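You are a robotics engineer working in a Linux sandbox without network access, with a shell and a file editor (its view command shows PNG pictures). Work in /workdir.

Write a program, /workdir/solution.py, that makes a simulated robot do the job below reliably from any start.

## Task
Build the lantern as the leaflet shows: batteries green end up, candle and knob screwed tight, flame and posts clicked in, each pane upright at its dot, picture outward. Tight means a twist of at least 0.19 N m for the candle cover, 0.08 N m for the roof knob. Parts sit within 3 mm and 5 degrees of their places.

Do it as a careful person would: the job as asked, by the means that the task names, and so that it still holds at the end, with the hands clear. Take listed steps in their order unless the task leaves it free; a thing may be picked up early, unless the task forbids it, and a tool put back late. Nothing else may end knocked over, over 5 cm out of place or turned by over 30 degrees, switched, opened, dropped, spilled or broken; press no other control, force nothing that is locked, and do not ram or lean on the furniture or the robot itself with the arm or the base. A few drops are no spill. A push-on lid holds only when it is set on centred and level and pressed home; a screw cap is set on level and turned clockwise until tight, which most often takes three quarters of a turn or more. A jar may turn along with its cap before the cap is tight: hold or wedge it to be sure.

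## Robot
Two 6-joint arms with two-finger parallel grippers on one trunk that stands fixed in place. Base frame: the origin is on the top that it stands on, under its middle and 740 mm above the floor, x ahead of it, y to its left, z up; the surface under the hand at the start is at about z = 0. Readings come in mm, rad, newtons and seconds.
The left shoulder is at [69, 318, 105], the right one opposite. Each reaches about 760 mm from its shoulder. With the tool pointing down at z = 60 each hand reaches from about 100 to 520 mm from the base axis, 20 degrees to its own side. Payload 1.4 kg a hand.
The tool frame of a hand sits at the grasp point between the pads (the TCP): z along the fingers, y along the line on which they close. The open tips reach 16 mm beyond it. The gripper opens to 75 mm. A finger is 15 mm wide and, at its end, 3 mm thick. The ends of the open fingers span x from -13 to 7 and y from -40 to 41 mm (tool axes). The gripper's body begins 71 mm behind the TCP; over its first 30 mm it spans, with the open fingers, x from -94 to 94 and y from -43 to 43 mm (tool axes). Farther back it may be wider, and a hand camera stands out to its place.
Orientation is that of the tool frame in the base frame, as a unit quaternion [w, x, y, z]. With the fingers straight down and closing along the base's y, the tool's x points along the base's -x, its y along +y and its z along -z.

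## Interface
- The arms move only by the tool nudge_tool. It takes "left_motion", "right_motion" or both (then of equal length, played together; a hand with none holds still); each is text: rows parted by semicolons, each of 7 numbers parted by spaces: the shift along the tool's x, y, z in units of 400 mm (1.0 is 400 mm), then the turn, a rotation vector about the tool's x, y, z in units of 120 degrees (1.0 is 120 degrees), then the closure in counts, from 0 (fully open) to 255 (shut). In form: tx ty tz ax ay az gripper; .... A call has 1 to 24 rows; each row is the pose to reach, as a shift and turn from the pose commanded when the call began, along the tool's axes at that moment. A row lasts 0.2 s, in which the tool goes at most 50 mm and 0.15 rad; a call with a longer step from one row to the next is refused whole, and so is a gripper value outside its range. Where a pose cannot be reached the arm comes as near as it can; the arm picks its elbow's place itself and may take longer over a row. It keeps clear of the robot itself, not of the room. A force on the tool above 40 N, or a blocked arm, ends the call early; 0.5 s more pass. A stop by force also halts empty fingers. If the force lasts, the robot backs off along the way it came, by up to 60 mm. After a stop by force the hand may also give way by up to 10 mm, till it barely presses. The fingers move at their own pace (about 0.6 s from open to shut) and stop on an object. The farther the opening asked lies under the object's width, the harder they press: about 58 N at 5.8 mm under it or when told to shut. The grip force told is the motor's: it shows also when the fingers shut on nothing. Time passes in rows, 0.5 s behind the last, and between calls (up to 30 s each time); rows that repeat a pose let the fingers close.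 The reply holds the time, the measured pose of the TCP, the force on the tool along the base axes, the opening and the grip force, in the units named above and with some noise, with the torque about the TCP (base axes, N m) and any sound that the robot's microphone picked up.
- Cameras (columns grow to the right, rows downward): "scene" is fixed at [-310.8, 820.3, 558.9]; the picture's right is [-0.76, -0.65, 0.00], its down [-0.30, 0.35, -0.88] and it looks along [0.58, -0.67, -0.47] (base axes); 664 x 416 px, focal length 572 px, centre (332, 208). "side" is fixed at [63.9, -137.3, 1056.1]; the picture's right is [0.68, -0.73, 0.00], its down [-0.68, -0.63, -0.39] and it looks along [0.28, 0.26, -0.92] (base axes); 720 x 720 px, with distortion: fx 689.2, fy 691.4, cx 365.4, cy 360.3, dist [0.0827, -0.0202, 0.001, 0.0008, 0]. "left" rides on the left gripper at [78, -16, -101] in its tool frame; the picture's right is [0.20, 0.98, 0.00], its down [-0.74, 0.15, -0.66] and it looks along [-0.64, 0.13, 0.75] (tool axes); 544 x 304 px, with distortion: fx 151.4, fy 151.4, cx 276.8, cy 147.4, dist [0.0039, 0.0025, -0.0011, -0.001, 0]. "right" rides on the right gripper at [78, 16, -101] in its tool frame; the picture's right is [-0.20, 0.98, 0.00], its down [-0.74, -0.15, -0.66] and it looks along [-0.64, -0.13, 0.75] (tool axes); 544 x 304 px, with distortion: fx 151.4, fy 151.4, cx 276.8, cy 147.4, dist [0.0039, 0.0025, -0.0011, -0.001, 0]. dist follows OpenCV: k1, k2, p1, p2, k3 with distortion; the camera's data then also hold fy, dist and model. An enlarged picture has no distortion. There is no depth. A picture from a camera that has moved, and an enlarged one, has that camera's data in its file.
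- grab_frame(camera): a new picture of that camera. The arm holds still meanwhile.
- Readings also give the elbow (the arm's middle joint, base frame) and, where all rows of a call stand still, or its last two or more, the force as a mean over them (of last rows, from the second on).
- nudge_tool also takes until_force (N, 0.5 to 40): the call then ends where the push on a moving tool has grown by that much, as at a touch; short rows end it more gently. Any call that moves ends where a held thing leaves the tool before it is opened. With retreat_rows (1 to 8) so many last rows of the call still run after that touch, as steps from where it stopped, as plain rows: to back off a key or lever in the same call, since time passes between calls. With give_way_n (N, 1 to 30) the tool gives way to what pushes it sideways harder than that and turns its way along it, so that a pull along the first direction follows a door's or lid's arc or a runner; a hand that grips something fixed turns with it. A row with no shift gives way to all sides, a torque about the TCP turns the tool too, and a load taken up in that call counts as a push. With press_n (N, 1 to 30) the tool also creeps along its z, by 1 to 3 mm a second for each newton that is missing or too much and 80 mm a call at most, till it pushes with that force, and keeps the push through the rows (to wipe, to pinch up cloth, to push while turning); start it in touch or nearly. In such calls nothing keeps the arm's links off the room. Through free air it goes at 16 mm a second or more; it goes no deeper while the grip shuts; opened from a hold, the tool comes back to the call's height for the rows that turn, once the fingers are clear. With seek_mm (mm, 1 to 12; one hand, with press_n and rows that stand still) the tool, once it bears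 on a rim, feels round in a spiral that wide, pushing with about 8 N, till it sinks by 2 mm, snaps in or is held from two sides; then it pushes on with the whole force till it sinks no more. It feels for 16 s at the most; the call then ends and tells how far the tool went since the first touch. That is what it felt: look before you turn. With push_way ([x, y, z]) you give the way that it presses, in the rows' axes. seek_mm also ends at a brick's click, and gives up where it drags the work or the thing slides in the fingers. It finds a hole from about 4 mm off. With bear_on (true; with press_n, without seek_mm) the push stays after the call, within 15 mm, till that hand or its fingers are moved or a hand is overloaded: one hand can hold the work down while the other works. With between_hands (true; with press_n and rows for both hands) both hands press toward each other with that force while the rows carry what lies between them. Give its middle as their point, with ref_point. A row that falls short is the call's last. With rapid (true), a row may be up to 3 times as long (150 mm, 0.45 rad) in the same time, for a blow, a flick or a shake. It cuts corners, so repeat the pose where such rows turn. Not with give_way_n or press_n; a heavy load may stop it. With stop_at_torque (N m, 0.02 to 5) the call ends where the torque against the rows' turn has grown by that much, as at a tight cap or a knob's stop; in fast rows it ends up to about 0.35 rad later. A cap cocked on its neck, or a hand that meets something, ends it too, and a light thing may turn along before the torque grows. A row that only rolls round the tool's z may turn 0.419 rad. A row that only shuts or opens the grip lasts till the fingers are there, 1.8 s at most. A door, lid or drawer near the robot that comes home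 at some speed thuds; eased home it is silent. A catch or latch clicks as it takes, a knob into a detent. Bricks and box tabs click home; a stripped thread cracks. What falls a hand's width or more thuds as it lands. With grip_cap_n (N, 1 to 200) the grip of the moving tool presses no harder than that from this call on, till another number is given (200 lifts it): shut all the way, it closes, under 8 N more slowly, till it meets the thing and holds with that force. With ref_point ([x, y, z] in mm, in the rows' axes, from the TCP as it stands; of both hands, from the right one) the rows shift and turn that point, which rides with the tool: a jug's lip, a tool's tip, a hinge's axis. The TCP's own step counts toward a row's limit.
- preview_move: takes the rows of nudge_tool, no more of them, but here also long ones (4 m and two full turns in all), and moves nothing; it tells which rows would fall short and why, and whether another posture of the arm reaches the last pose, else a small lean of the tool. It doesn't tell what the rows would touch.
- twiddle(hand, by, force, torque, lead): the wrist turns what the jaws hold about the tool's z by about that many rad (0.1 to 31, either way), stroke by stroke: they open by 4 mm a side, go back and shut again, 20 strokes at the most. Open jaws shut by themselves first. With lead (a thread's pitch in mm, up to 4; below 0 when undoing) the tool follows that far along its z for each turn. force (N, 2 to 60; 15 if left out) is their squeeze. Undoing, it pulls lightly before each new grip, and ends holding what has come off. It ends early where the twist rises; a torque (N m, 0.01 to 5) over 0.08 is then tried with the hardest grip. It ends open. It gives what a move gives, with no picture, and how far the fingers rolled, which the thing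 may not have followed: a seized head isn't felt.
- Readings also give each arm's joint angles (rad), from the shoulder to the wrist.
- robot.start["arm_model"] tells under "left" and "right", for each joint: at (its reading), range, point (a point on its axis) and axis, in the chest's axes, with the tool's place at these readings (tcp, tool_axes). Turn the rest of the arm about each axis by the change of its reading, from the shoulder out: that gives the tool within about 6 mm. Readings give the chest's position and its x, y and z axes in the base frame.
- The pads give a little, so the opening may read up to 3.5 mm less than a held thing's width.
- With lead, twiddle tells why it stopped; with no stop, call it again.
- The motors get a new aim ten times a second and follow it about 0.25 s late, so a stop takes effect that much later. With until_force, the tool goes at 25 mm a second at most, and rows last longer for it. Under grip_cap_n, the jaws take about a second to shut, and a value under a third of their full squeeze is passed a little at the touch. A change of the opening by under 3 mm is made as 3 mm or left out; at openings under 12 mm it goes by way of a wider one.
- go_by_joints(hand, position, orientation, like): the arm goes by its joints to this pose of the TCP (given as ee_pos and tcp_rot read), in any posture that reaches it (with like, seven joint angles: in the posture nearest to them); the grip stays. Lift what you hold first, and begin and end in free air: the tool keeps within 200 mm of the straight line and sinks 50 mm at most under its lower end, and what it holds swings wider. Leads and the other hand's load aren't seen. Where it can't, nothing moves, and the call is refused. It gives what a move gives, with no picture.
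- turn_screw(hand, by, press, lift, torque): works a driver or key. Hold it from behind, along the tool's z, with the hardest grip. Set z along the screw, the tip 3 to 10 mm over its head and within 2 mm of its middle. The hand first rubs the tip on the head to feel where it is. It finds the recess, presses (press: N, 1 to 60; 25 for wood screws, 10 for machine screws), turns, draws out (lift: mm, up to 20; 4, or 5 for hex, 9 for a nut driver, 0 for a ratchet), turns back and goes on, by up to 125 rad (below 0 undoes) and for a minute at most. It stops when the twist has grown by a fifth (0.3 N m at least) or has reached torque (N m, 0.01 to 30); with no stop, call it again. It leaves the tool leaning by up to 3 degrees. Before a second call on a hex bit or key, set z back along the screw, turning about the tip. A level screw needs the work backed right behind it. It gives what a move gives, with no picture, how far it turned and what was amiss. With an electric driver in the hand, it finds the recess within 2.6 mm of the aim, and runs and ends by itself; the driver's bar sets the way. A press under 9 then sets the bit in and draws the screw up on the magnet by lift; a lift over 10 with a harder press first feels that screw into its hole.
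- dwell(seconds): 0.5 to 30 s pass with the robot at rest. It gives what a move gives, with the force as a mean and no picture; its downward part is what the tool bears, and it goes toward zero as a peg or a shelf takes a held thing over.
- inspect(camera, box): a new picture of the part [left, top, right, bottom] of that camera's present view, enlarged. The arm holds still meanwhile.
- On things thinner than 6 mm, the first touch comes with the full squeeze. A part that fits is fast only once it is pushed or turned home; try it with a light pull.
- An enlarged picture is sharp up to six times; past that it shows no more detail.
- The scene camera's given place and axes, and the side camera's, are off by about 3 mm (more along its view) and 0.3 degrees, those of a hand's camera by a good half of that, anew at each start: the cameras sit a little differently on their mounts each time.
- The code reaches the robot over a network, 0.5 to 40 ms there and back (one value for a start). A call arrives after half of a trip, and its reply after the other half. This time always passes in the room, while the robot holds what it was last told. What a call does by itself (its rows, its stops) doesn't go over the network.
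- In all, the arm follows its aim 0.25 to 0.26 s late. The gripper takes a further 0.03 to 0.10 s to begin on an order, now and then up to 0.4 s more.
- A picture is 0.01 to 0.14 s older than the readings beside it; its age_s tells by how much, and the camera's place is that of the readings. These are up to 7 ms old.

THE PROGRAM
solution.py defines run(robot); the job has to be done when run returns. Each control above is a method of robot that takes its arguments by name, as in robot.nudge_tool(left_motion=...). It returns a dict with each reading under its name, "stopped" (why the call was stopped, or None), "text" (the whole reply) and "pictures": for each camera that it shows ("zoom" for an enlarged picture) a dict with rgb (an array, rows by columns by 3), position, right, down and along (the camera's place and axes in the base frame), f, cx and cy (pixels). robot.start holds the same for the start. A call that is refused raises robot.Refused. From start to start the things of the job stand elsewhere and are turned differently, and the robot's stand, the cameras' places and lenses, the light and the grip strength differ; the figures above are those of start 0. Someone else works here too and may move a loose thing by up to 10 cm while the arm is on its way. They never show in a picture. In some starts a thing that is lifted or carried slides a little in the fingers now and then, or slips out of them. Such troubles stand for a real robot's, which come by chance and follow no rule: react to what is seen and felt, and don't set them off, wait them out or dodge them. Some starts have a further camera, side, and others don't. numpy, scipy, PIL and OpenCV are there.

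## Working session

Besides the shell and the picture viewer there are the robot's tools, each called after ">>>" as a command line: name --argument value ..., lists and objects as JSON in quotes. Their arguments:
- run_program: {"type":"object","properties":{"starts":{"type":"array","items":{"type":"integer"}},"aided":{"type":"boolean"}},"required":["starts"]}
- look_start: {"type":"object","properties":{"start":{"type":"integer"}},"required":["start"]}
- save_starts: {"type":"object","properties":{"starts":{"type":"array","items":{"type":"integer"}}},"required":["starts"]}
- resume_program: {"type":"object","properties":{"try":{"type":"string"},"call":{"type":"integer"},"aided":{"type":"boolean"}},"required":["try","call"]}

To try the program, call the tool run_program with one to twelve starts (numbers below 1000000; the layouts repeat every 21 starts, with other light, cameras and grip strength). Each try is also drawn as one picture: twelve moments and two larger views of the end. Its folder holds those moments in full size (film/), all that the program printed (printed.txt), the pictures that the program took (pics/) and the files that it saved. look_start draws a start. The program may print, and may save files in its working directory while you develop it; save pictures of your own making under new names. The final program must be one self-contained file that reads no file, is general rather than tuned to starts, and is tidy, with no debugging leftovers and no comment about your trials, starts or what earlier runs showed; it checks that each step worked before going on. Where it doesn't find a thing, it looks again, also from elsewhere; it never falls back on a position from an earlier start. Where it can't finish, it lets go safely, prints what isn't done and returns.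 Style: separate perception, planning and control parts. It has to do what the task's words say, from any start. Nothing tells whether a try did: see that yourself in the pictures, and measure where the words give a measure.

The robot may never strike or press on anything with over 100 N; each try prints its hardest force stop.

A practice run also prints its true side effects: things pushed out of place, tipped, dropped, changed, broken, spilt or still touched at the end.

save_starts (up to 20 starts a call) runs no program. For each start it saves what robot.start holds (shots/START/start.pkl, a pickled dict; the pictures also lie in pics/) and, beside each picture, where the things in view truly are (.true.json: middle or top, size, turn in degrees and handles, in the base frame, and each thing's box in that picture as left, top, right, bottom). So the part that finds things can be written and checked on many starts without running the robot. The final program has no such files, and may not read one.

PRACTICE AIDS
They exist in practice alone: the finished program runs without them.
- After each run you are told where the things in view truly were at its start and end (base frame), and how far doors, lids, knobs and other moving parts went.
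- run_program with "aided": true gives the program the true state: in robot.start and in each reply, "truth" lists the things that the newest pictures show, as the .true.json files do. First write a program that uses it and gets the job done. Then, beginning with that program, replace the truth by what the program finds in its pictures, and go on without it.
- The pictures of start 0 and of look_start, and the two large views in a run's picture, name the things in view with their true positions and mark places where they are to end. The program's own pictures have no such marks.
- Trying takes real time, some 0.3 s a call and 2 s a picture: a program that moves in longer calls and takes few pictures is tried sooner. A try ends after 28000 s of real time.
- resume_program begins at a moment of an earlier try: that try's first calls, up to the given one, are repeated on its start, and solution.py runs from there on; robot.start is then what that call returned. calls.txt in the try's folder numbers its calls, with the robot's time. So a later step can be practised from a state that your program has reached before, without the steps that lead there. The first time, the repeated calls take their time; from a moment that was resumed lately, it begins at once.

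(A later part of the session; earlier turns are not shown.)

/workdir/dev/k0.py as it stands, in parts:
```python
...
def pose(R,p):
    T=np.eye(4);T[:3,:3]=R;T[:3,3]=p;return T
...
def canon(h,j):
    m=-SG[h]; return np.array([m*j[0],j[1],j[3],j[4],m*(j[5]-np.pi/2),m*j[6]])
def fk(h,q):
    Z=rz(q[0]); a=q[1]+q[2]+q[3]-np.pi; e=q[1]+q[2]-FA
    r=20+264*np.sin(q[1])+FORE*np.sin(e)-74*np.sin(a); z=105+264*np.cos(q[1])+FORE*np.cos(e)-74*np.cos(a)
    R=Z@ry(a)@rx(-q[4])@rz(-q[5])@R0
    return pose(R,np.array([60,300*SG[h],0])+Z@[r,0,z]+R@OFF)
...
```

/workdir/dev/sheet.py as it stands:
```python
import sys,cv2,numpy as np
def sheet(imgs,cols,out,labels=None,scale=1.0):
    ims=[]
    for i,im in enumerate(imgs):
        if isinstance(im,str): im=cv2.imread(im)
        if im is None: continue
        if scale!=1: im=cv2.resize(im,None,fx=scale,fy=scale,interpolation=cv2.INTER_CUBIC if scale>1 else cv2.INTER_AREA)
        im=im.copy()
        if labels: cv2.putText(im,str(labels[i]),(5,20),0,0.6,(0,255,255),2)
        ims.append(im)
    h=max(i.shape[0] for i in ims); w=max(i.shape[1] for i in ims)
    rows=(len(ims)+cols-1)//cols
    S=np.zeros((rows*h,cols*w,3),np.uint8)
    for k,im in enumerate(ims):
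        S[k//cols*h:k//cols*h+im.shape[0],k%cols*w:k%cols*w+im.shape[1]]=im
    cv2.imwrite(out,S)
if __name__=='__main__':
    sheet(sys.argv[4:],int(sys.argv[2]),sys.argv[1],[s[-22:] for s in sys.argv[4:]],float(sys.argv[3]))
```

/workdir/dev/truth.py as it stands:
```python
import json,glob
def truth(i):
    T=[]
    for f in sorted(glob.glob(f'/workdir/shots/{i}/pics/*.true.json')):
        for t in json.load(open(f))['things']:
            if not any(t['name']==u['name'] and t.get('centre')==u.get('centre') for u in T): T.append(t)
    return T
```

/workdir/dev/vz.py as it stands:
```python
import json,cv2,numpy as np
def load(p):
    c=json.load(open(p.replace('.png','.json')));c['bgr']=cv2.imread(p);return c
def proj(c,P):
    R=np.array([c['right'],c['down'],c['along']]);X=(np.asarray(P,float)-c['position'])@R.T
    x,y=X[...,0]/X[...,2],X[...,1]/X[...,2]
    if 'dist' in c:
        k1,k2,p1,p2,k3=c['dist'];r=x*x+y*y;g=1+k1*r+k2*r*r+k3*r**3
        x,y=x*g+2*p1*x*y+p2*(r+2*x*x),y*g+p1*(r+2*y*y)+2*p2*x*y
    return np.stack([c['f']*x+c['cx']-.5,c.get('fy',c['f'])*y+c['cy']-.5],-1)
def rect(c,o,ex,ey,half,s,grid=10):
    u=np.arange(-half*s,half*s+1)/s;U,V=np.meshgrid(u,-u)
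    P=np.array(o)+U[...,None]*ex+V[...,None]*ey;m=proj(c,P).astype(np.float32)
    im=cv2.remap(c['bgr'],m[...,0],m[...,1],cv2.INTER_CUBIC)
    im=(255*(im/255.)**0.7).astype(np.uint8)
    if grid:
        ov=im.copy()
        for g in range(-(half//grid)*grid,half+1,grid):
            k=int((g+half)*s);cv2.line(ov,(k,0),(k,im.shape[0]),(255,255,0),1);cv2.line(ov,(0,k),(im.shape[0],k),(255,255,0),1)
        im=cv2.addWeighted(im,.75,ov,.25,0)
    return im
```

View /workdir/view/a.png

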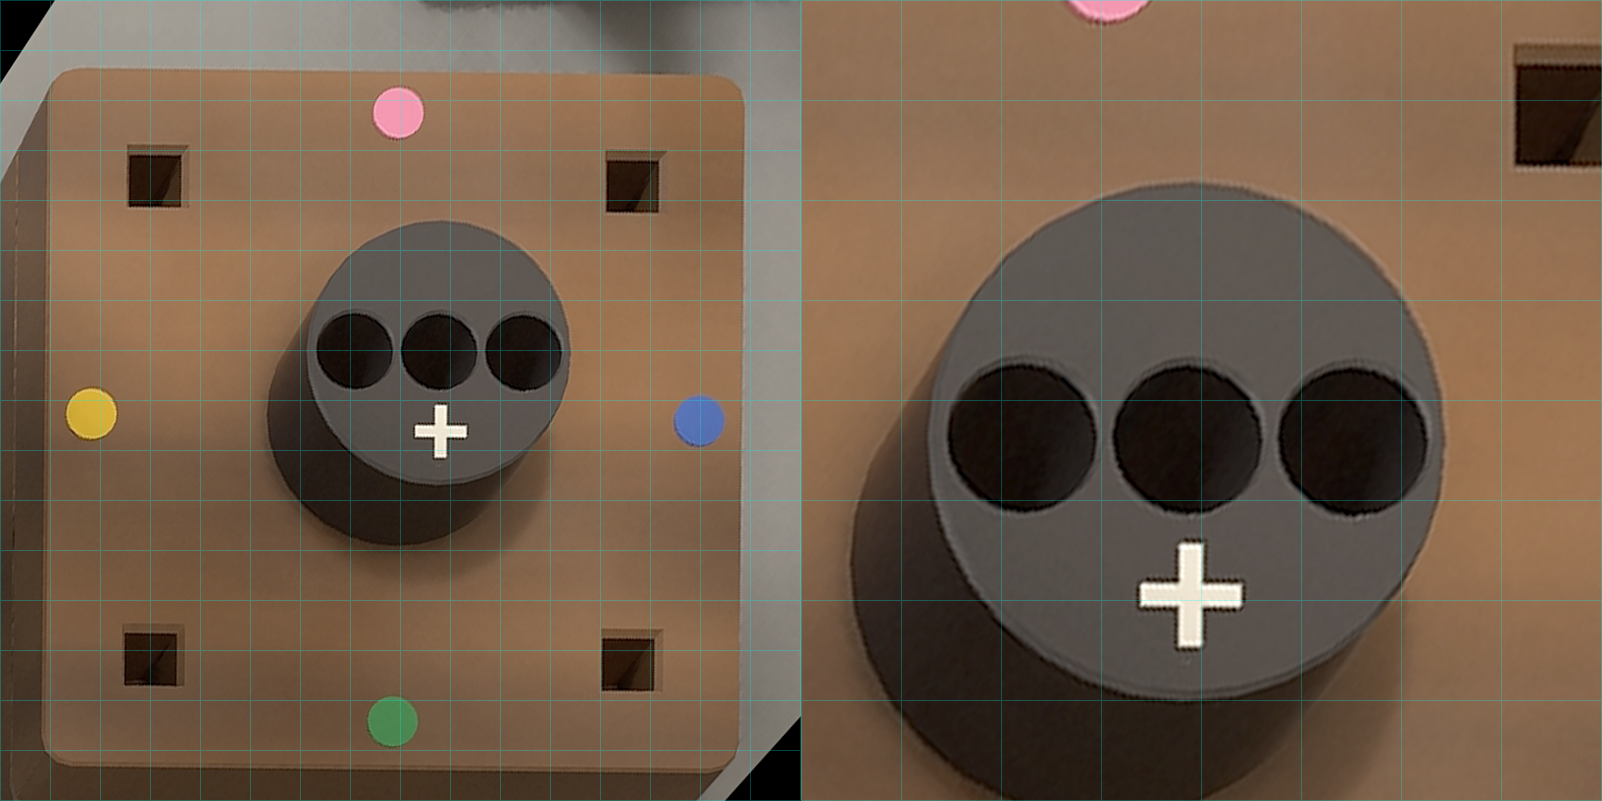

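>>> run_program --starts '[19]' --aided true

```text
start 19: the program ran to its end; ended at 296 s after 251 calls; force stops 0; side effects: none; picture: runs/006_start19/film.png
truly, at the start (base frame, mm): lantern base middle [198.0, 24.0, 19.0], turned -100.0 degrees; battery middle [523.0, -340.0, 25.0], turned 94.0 degrees; battery middle [182.0, 167.0, 25.0], turned -68.0 degrees; battery middle [363.0, 19.0, 25.0], turned 108.0 degrees; giraffe pane middle [236.0, 223.0, 60.0], turned -90.0 degrees; fish pane middle [320.0, 343.0, 60.0], turned -90.0 degrees; flower pane middle [240.0, 343.0, 60.0], turned -90.0 degrees; butterfly pane middle [320.0, 223.0, 60.0], turned -90.0 degrees; top frame middle [450.0, -241.0, 22.0], turned -88.0 degrees; lantern roof middle [467.0, -63.0, 35.0], turned -84.0 degrees; candle cover middle [349.0, -120.0, 31.0], turned -90.0 degrees; flame tip middle [270.0, -221.0, 22.0], turned 101.0 degrees; lantern post middle [441.0, 366.0, 71.0], turned -72.0 degrees; lantern post middle [457.0, 316.0, 71.0], turned -72.0 degrees; lantern post middle [473.0, 267.0, 71.0], turned -72.0 degrees; lantern post middle [489.0, 217.0, 71.0], turned -72.0 degrees
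truly, at the end (base frame, mm): lantern base middle [198.0, 24.0, 19.0], turned -100.0 degrees; battery middle [523.0, -340.0, 25.0], turned 94.0 degrees; battery middle [182.0, 167.0, 25.0], turned -68.0 degrees; battery middle [363.0, 19.0, 25.0], turned 108.0 degrees; giraffe pane middle [236.0, 223.0, 60.0], turned -90.0 degrees; fish pane middle [320.0, 343.0, 60.0], turned -90.0 degrees; flower pane middle [240.0, 343.0, 60.0], turned -90.0 degrees; butterfly pane middle [320.0, 223.0, 60.0], turned -90.0 degrees; top frame middle [450.0, -241.0, 22.0], turned -88.0 degrees; lantern roof middle [467.0, -63.0, 35.0], turned -84.0 degrees; candle cover middle [349.0, -120.0, 31.0], turned -90.0 degrees; flame tip middle [270.0, -221.0, 22.0], turned 101.0 degrees; lantern post middle [441.0, 366.0, 71.0], turned -72.0 degrees; lantern post middle [457.0, 316.0, 71.0], turned -72.0 degrees; lantern post middle [473.0, 267.0, 71.0], turned -72.0 degrees; lantern post middle [489.0, 217.0, 71.0], turned -72.0 degrees
-0.59  -0.626] [ 1.  3.  1. -2.  5. -4.] None
right [ 1.117 -0.61   2.229  0.739 -0.109 -1.306] [-5.  1. -2. -1. -6. -0.] None
right [ 1.035 -0.545  2.214  0.609 -0.38  -1.654] [-2. -3.  1.  7.  1.  3.] None
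right [ 0.969 -0.577  2.324  0.595 -0.496 -1.811] [ 5. -1. -1. -0.  9.  6.] None
right [ 0.695 -0.775  2.438  0.468 -0.641 -1.739] [  1.   9.  -3.   7.   2. -10.] None
right [ 1.025 -0.481  1.939  0.93  -0.383 -1.795] [-4. -6.  9. -8. -1.  1.] None
right [ 1.234 -0.365  1.818  0.9   -0.068 -1.559] [-4. -7.  8.  2. -4. -8.] None
right [ 1.372 -0.398  1.855  1.086  0.119 -1.935] [-7. -2. -1.  0. -5. -1.] None
right [ 1.722 -0.796  2.301  1.184  0.512 -1.949] [-12.  -3.   1.  -8.  -8.  -6.] None
right [ 1.887 -0.642  2.383  1.07   0.668 -1.865] [-13.  -7.  -4.   2.  -8. -11.] None
right [ 1.831 -0.882  2.321  1.388  0.521 -1.659] [12.  4.  6.  1.  5. 10.] None
right [ 2.227 -0.815  2.518  1.404  0.956 -1.618] [-3.  5. -5. -4. -7. -3.] None
right [ 1.447 -0.96   2.303  0.897  0.176 -1.483] [16.  0.  6.  4. 17.  3.] None
right [ 1.215 -0.445  2.054  0.895  0.18  -0.752] [ 1. -5.  4.  4. -1. -5.] None
right [ 1.397 -0.024  1.755  0.873  0.407 -0.666] [-2. -4.  3.  1. -4. -6.] None
right [ 1.646 -0.192  1.731  1.192  0.483 -0.926] [-4.  7. -1.  2. -5.  6.] None
right [ 1.268  0.244  1.348  1.3    0.103 -1.157] [ 3. -7. 12. -7.  4.  3.] None
right [ 1.016 -0.028  1.552  1.108  0.101 -0.76 ] [  3.   9. -13.  11.   0.  -1.] None
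right [ 1.332 -0.203  1.658  1.203  0.47  -0.309] [-0.  4. -9.  1. -1. -2.] None
right [ 1.    -0.002  1.493  1.224  0.196 -0.287] [ 2. -1.  1.  1.  1. -3.] None
right [ 1.475  0.215  1.327  1.262  0.579 -0.458] [-0. -7. 12.  2. -1.  6.] None
right [ 0.698 -0.191  1.834  1.392 -0.511 -1.618] [ 7.  4. -7. -4. 10.  7.] None
right [ 1.315  0.24   1.266  1.36  -0.13  -1.741] [-1. -3.  5. -0. -1.  4.] None
right [ 0.468 -0.403  2.281  0.602 -0.831  0.661] [ 3.  7. -2. -3. -0. -1.] None
right [ 0.117 -0.38   2.323  0.958 -1.037  1.157] [ 5.  0. -5. -5.  5.  7.] None
right [-0.064 -0.181  2.226  1.226 -0.982  1.237] [ 3. -9.  6. -4. -4. -1.] None
right [ 0.106 -0.01   2.058  1.052 -0.891  1.627] [-1. -6.  5.  2. -1.  3.] None
right [ 0.637 -0.282  1.944  1.287 -0.365  1.272] [-2.  3. -1. -1. -2.  4.] None
right [ 0.894 -0.632  2.107  0.839 -0.023  1.725] [-2.  5. -7.  7. -2. -1.] None
right [ 0.108 -0.818  2.431  1.228 -0.853  1.879] [ 7.  5. -3. -5.  5.  4.] None
right [ 1.052  0.196  1.272  1.286 -0.021  1.643] [-3. -2. -1.  2. -3.  1.] None
```

```bash
cd /workdir; python3 - <<'E'
import sys,pickle; sys.path.insert(0,'dev')
from sheet import *
L=pickle.load(open('runs/006_start19/log.pkl','rb'));print(len(L))
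ims=[]
for k in (3,25,44,70):
    ims+= [L[k]['p']['rgb'][:,:,::-1],L[k]['z']['rgb'][:,:,::-1]]
sheet(ims,2,'view/a.png',scale=1.4)
sheet([f'shots/{i}/pics/000_side.png' for i in range(9,21)],4,'view/b.png',list(range(9,21)),0.69)
E
```

```text
79
```

View /workdir/view/a.png

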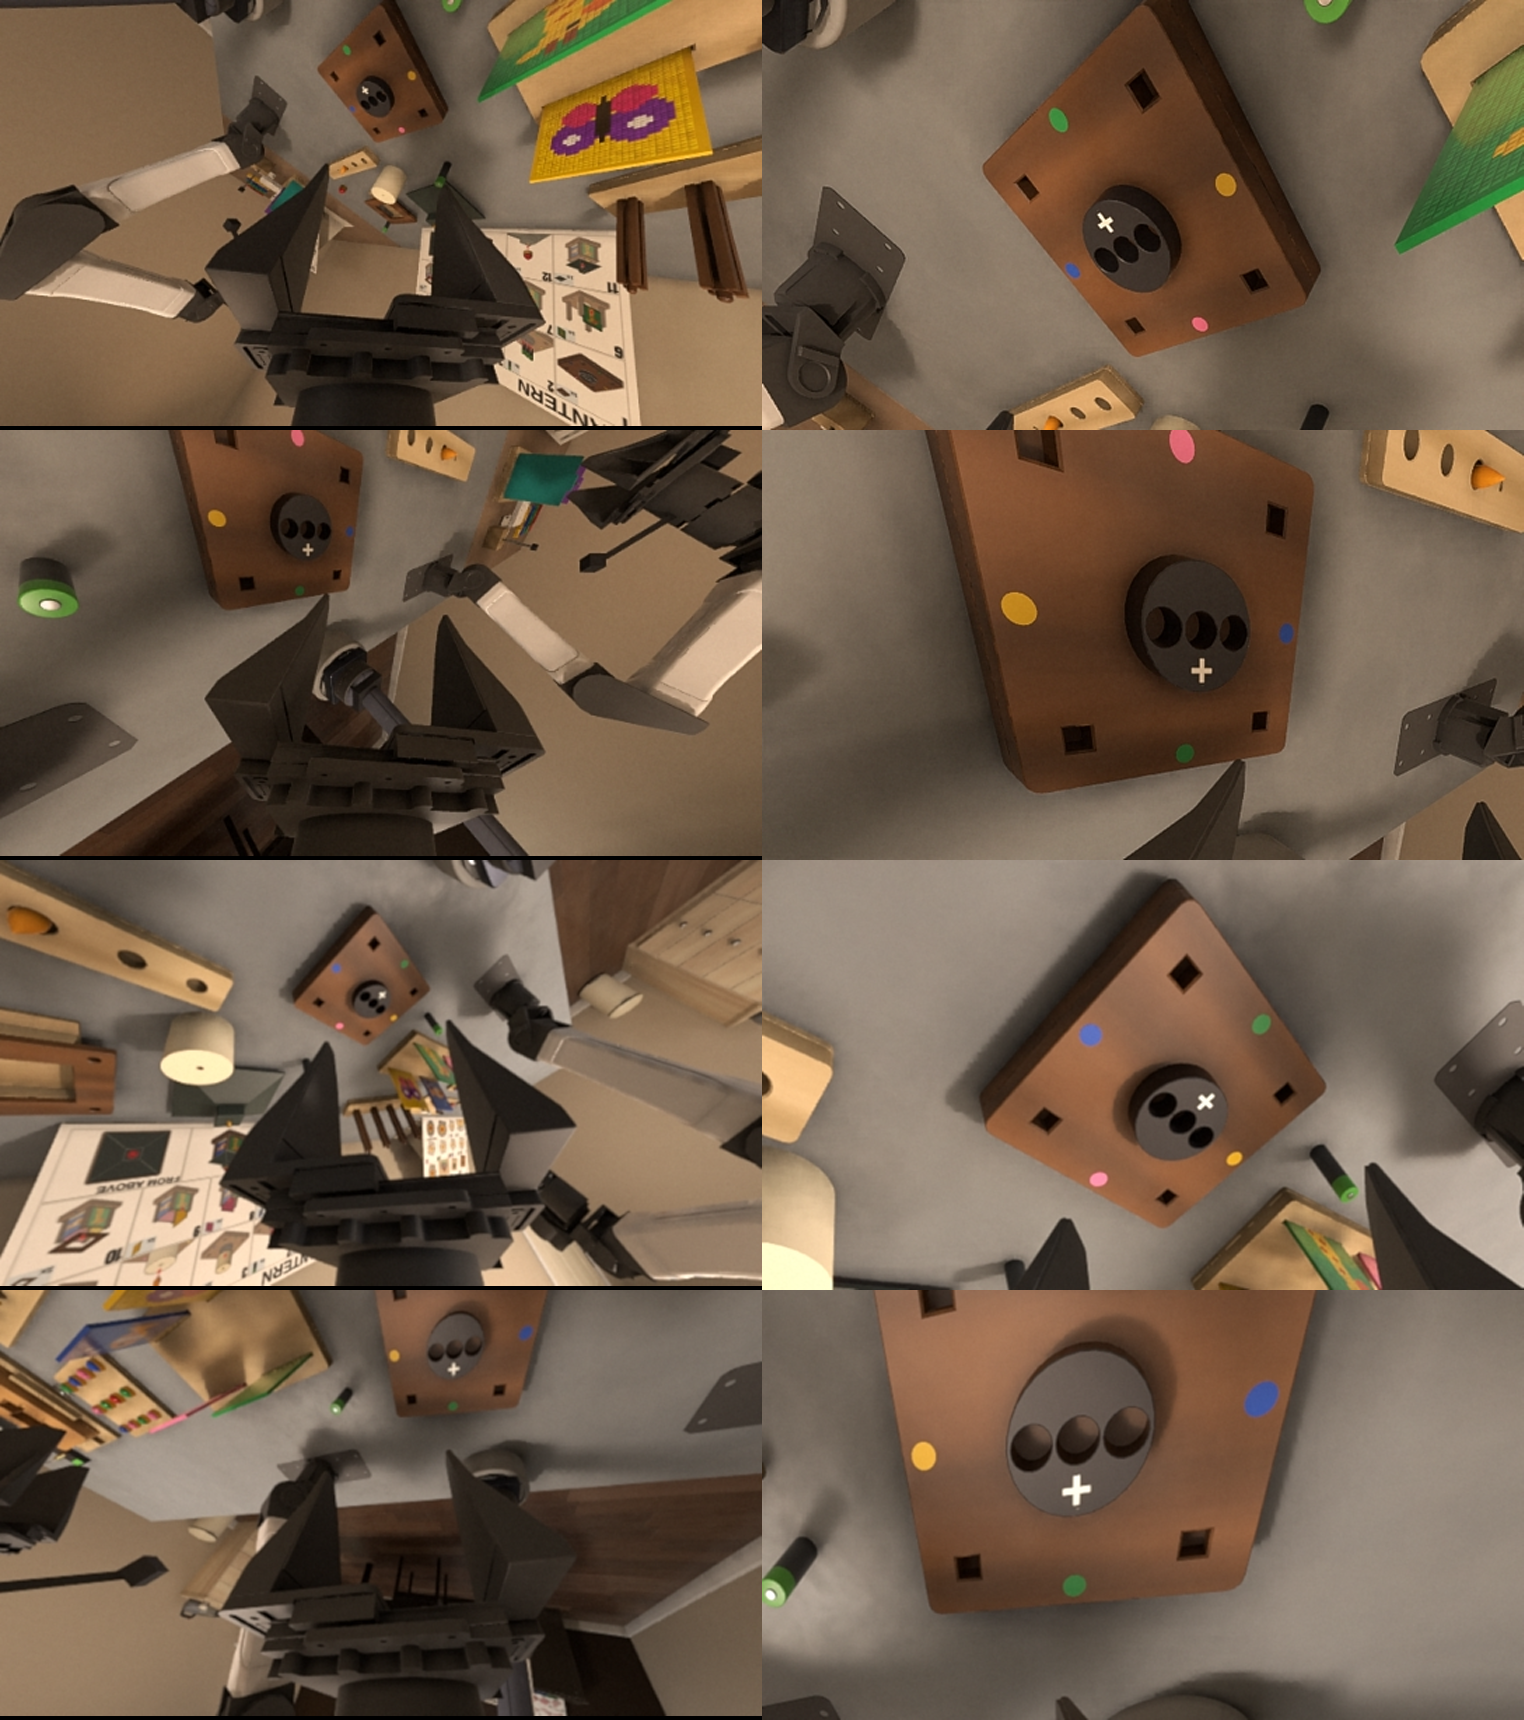

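View /workdir/view/b.png

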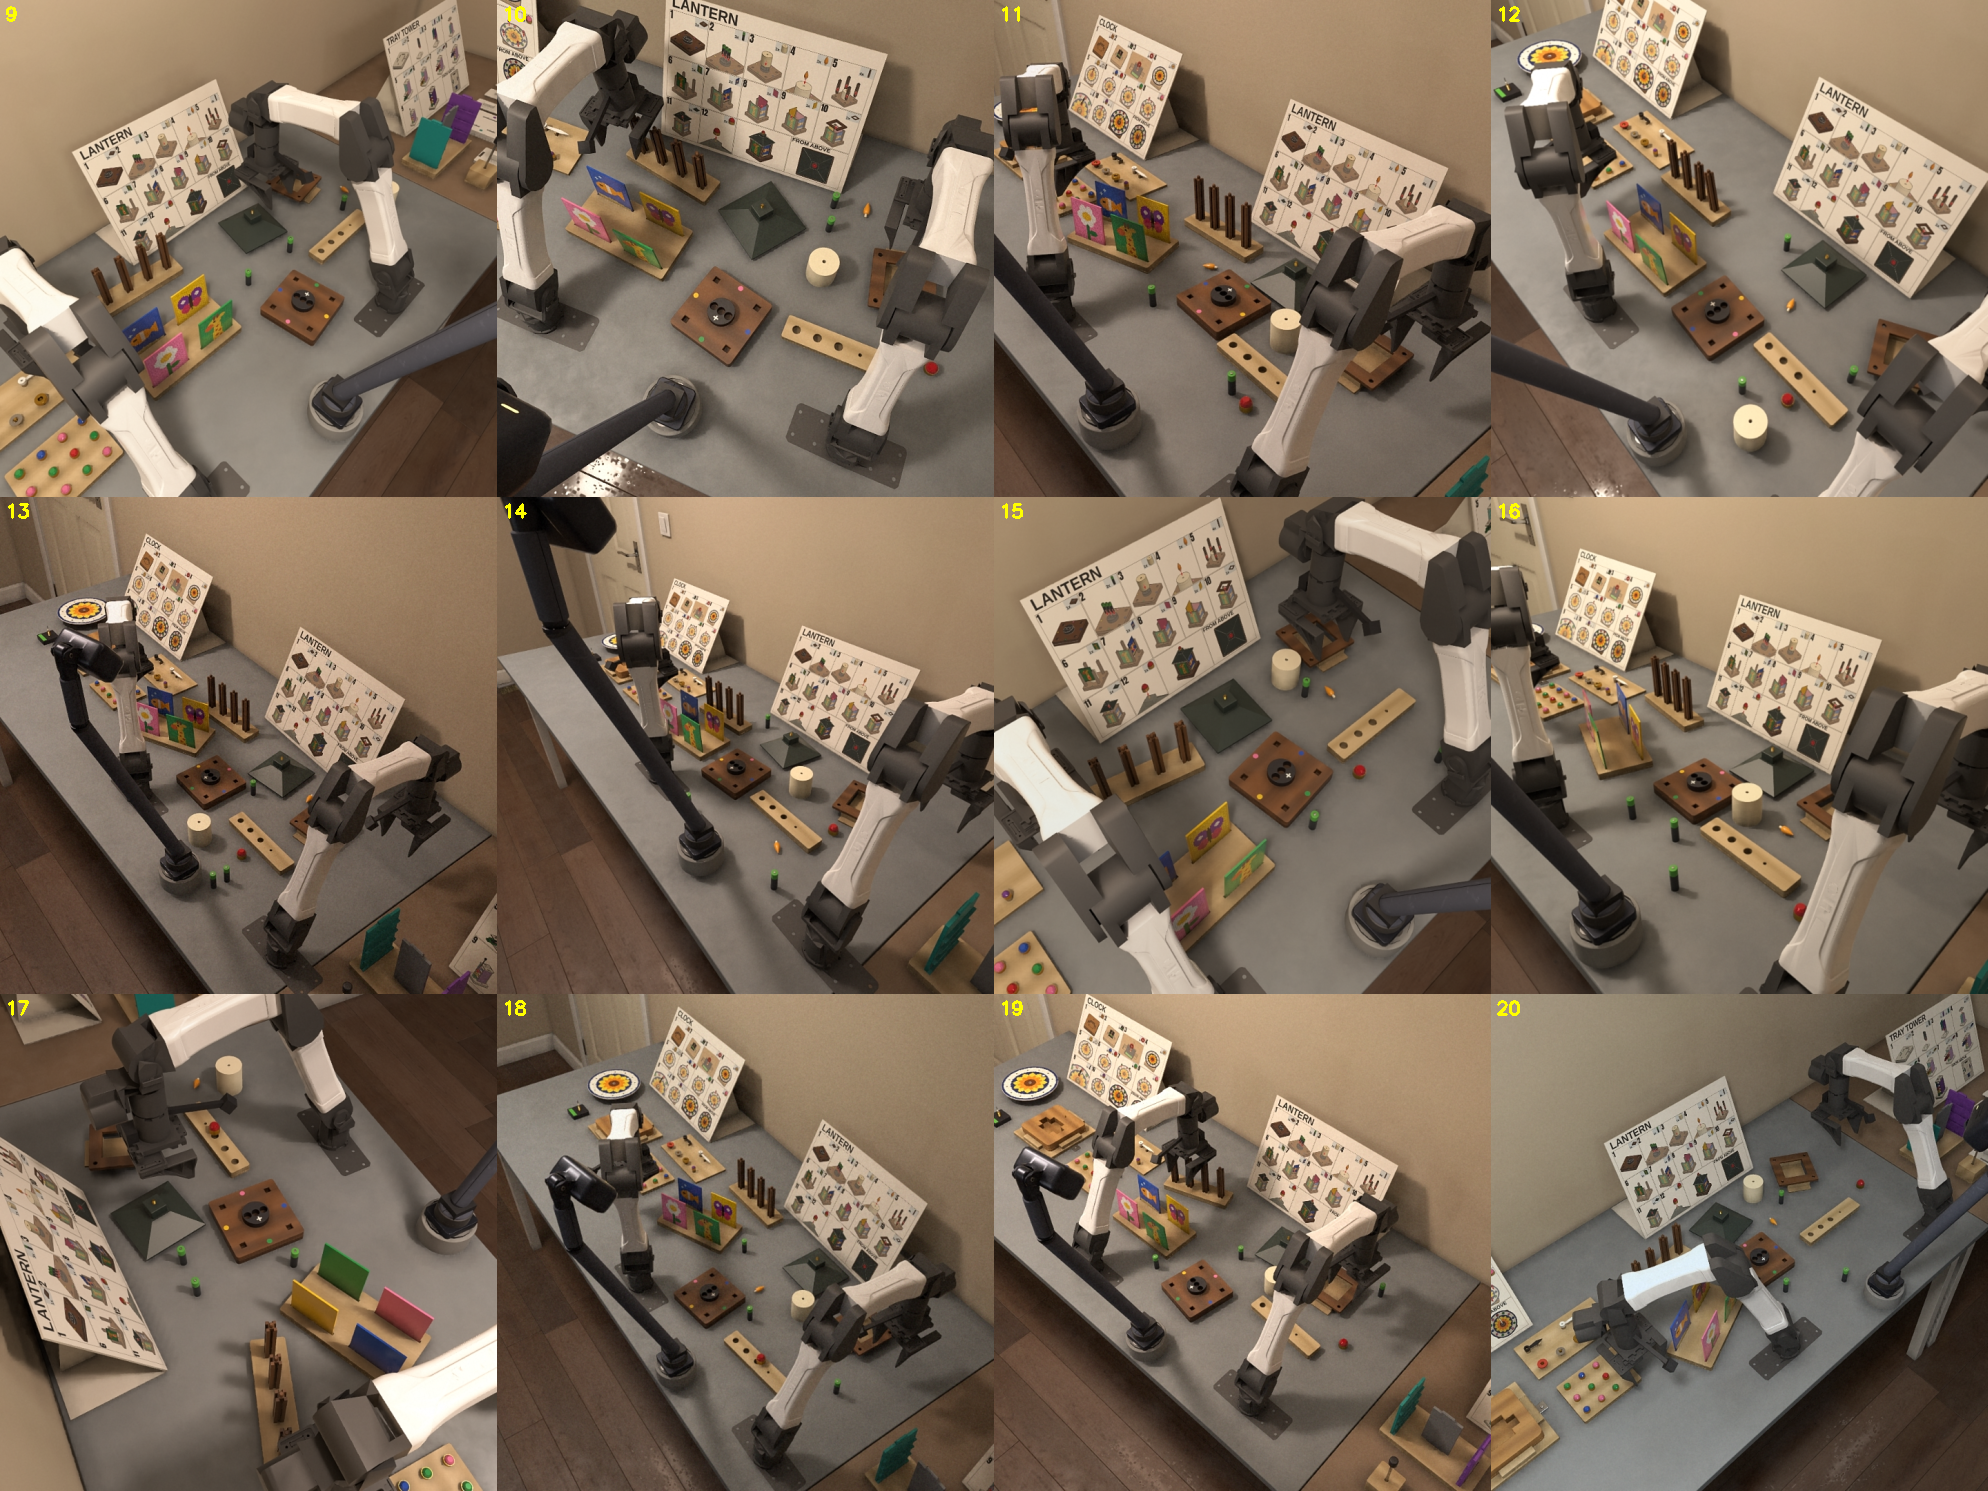

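```bash
cd /workdir; python3 - <<'E'
import sys,pickle,cv2,numpy as np; sys.path.insert(0,'dev')
from vz import *
from truth import *
np.set_printoptions(precision=2,suppress=True,linewidth=200)
# sample material colours (relative to table) from the fixed cameras using truth
def rz(a): a=np.radians(a);c,s=np.cos(a),np.sin(a); return np.array([[c,-s,0],[s,c,0],[0,0,1]])
S={}
for i in range(39):
  for cam in('side','scene'):
    c=load(f'shots/{i}/pics/000_{cam}.png');im=c['bgr'][:,:,::-1].astype(float)
    def col(P):
        u=proj(c,np.array(P,float).reshape(-1,3)).round().astype(int);u=u[(u[:,0]>=0)&(u[:,1]>=0)&(u[:,0]<im.shape[1])&(u[:,1]<im.shape[0])]
        return np.log(im[u[:,1],u[:,0]]+8)
    g=np.array([[x,y,0] for x in range(100,500,10) for y in range(-450,300,10)]);W=np.median(col(g),0)
    def add(n,P):
        L=col(P)
        if len(L): L=np.median(L,0)-W;S.setdefault(n,[]).append([L.mean(),L[0]-L[1],L[2]-L[1]])
    S.setdefault('white',[]).append([W.mean(),W[0]-W[1],W[2]-W[1]])
    for t in truth(i):
        R=rz(t['yaw']);o=np.array([*t['centre'][:2],0]);f=lambda P:np.array(P,float)@R.T+o;n=t['name']
        if n=='lantern base':
            add('brown',f([[x,y,22] for x in(-35,35,-60,60) for y in(-35,35,-60,60)]))
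            if cam=='side':
              for k,p in dict(dg=(0,-61),db=(61,0),dp=(0,61),dy=(-61,0)).items(): add(k,f([[*p,22.]]))
              add('holder',f([[0,17,38],[8,16,38],[-8,16,38]]))
        if n=='battery': add('cap',f([[0,0,43],[0,0,42]]));add('cell',f([[0,0,20],[0,0,15],[0,0,25]]))
        if n=='candle cover': add('wax',f([[15,0,62],[-15,0,62],[0,15,62]]));add('waxside',f([[0,0,10],[0,0,5]]))
        if n=='flame tip': add('flame',[t['centre']])
        if n=='lantern roof': add('roof',f([[40,0,20],[-40,0,20],[0,40,20],[0,-40,20]]))
        if n=='top frame': add('frame',f([[50,0,26],[-50,0,26],[0,50,26],[0,-50,26]]))
        if n=='lantern post': add('post',f([[0,0,z] for z in(40,60,80,100,120)]))
        if 'pane' in n: add(n,f([[x,0,z] for x in(-37,37) for z in(50,80,105)]))
        if n=='giraffe pane': add('rack',f([[0,30,14],[20,40,14],[-20,40,14],[-60,0,14]]))
for k,v in S.items(): print(k,len(v),np.median(v,0),'q15',np.percentile(v,15,axis=0),'q85',np.percentile(v,85,axis=0))
L=pickle.load(open('runs/006_start19/log.pkl','rb'))
sys.path.insert(0,'dev');from k0 import *
for h in('left','right'):
    M=[np.linalg.inv(fk(h,canon(h,l['r'][h+'_joint angles'])))@pose(np.array([l['p']['right'],l['p']['down'],l['p']['along']]).T,l['p']['position']) for l in L if l['h']==h]
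    np.set_printoptions(precision=4);print(np.mean(M,0)[:3],np.std(M,0)[:3,3])
E
```

```text
white 78 [ 4.67  0.12 -0.13] q15 [ 4.59  0.09 -0.17] q85 [ 4.76  0.16 -0.09]
brown 78 [-0.26  0.24 -0.23] q15 [-0.4   0.17 -0.28] q85 [-0.13  0.28 -0.13]
dg 39 [-0.25 -0.33 -0.39] q15 [-0.38 -0.61 -0.49] q85 [ 0.04  0.04 -0.29]
db 39 [-0.08 -0.02  0.38] q15 [-0.29 -0.25  0.04] q85 [0.04 0.15 0.62]
dp 39 [0.23 0.43 0.16] q15 [-0.16  0.32 -0.06] q85 [0.44 0.51 0.26]
dy 39 [ 0.12  0.17 -0.77] q15 [-0.35  0.12 -1.01] q85 [ 0.33  0.26 -0.44]
holder 39 [-0.5   0.02  0.02] q15 [-0.66  0.   -0.02] q85 [-0.36  0.04  0.06]
cap 234 [-0.17 -0.46 -0.55] q15 [-0.71 -0.61 -0.79] q85 [ 0.15 -0.24 -0.22]
cell 234 [-0.96 -0.07  0.01] q15 [-1.29 -0.24 -0.17] q85 [-0.52 -0.02  0.07]
giraffe pane 78 [-0.31 -0.26 -0.35] q15 [-0.6  -0.67 -0.46] q85 [-0.03 -0.03 -0.17]
rack 78 [-0.08  0.11 -0.29] q15 [-0.29 -0.09 -0.4 ] q85 [ 0.17  0.17 -0.19]
fish pane 78 [-0.23 -0.12  0.31] q15 [-0.57 -0.23  0.07] q85 [-0.02  0.05  0.5 ]
flower pane 78 [0.05 0.38 0.17] q15 [-0.19  0.13  0.01] q85 [0.28 0.55 0.29]
butterfly pane 78 [-0.18  0.16 -0.68] q15 [-0.42  0.07 -1.16] q85 [ 0.06  0.21 -0.11]
frame 78 [-0.38  0.22 -0.21] q15 [-0.6   0.12 -0.28] q85 [-0.22  0.3  -0.12]
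roof 78 [-0.46 -0.09 -0.04] q15 [-0.6  -0.13 -0.07] q85 [-0.23 -0.05  0.02]
wax 78 [ 0.67 -0.01 -0.09] q15 [ 0.46 -0.06 -0.12] q85 [ 0.74  0.03 -0.01]
waxside 78 [-0.04  0.02 -0.12] q15 [-0.25 -0.03 -0.16] q85 [ 0.55  0.05 -0.03]
flame 78 [ 0.06  0.29 -0.6 ] q15 [-0.5   0.04 -1.  ] q85 [ 0.35  0.37 -0.15]
post 312 [-1.    0.29 -0.3 ] q15 [-1.46  0.19 -0.46] q85 [-0.64  0.38 -0.19]
[[   0.2037   -0.7384   -0.6428   77.4435]
 [   0.979     0.1544    0.1328  -15.6925]
 [   0.0012   -0.6564    0.7544 -100.9533]] [0.1434 0.1454 0.2128]
[[  -0.204    -0.7379   -0.6433   77.6617]
 [   0.979    -0.1539   -0.1339   17.0342]
 [  -0.0002   -0.6571    0.7538 -101.6351]] [0.1594 0.2129 0.2015]
```

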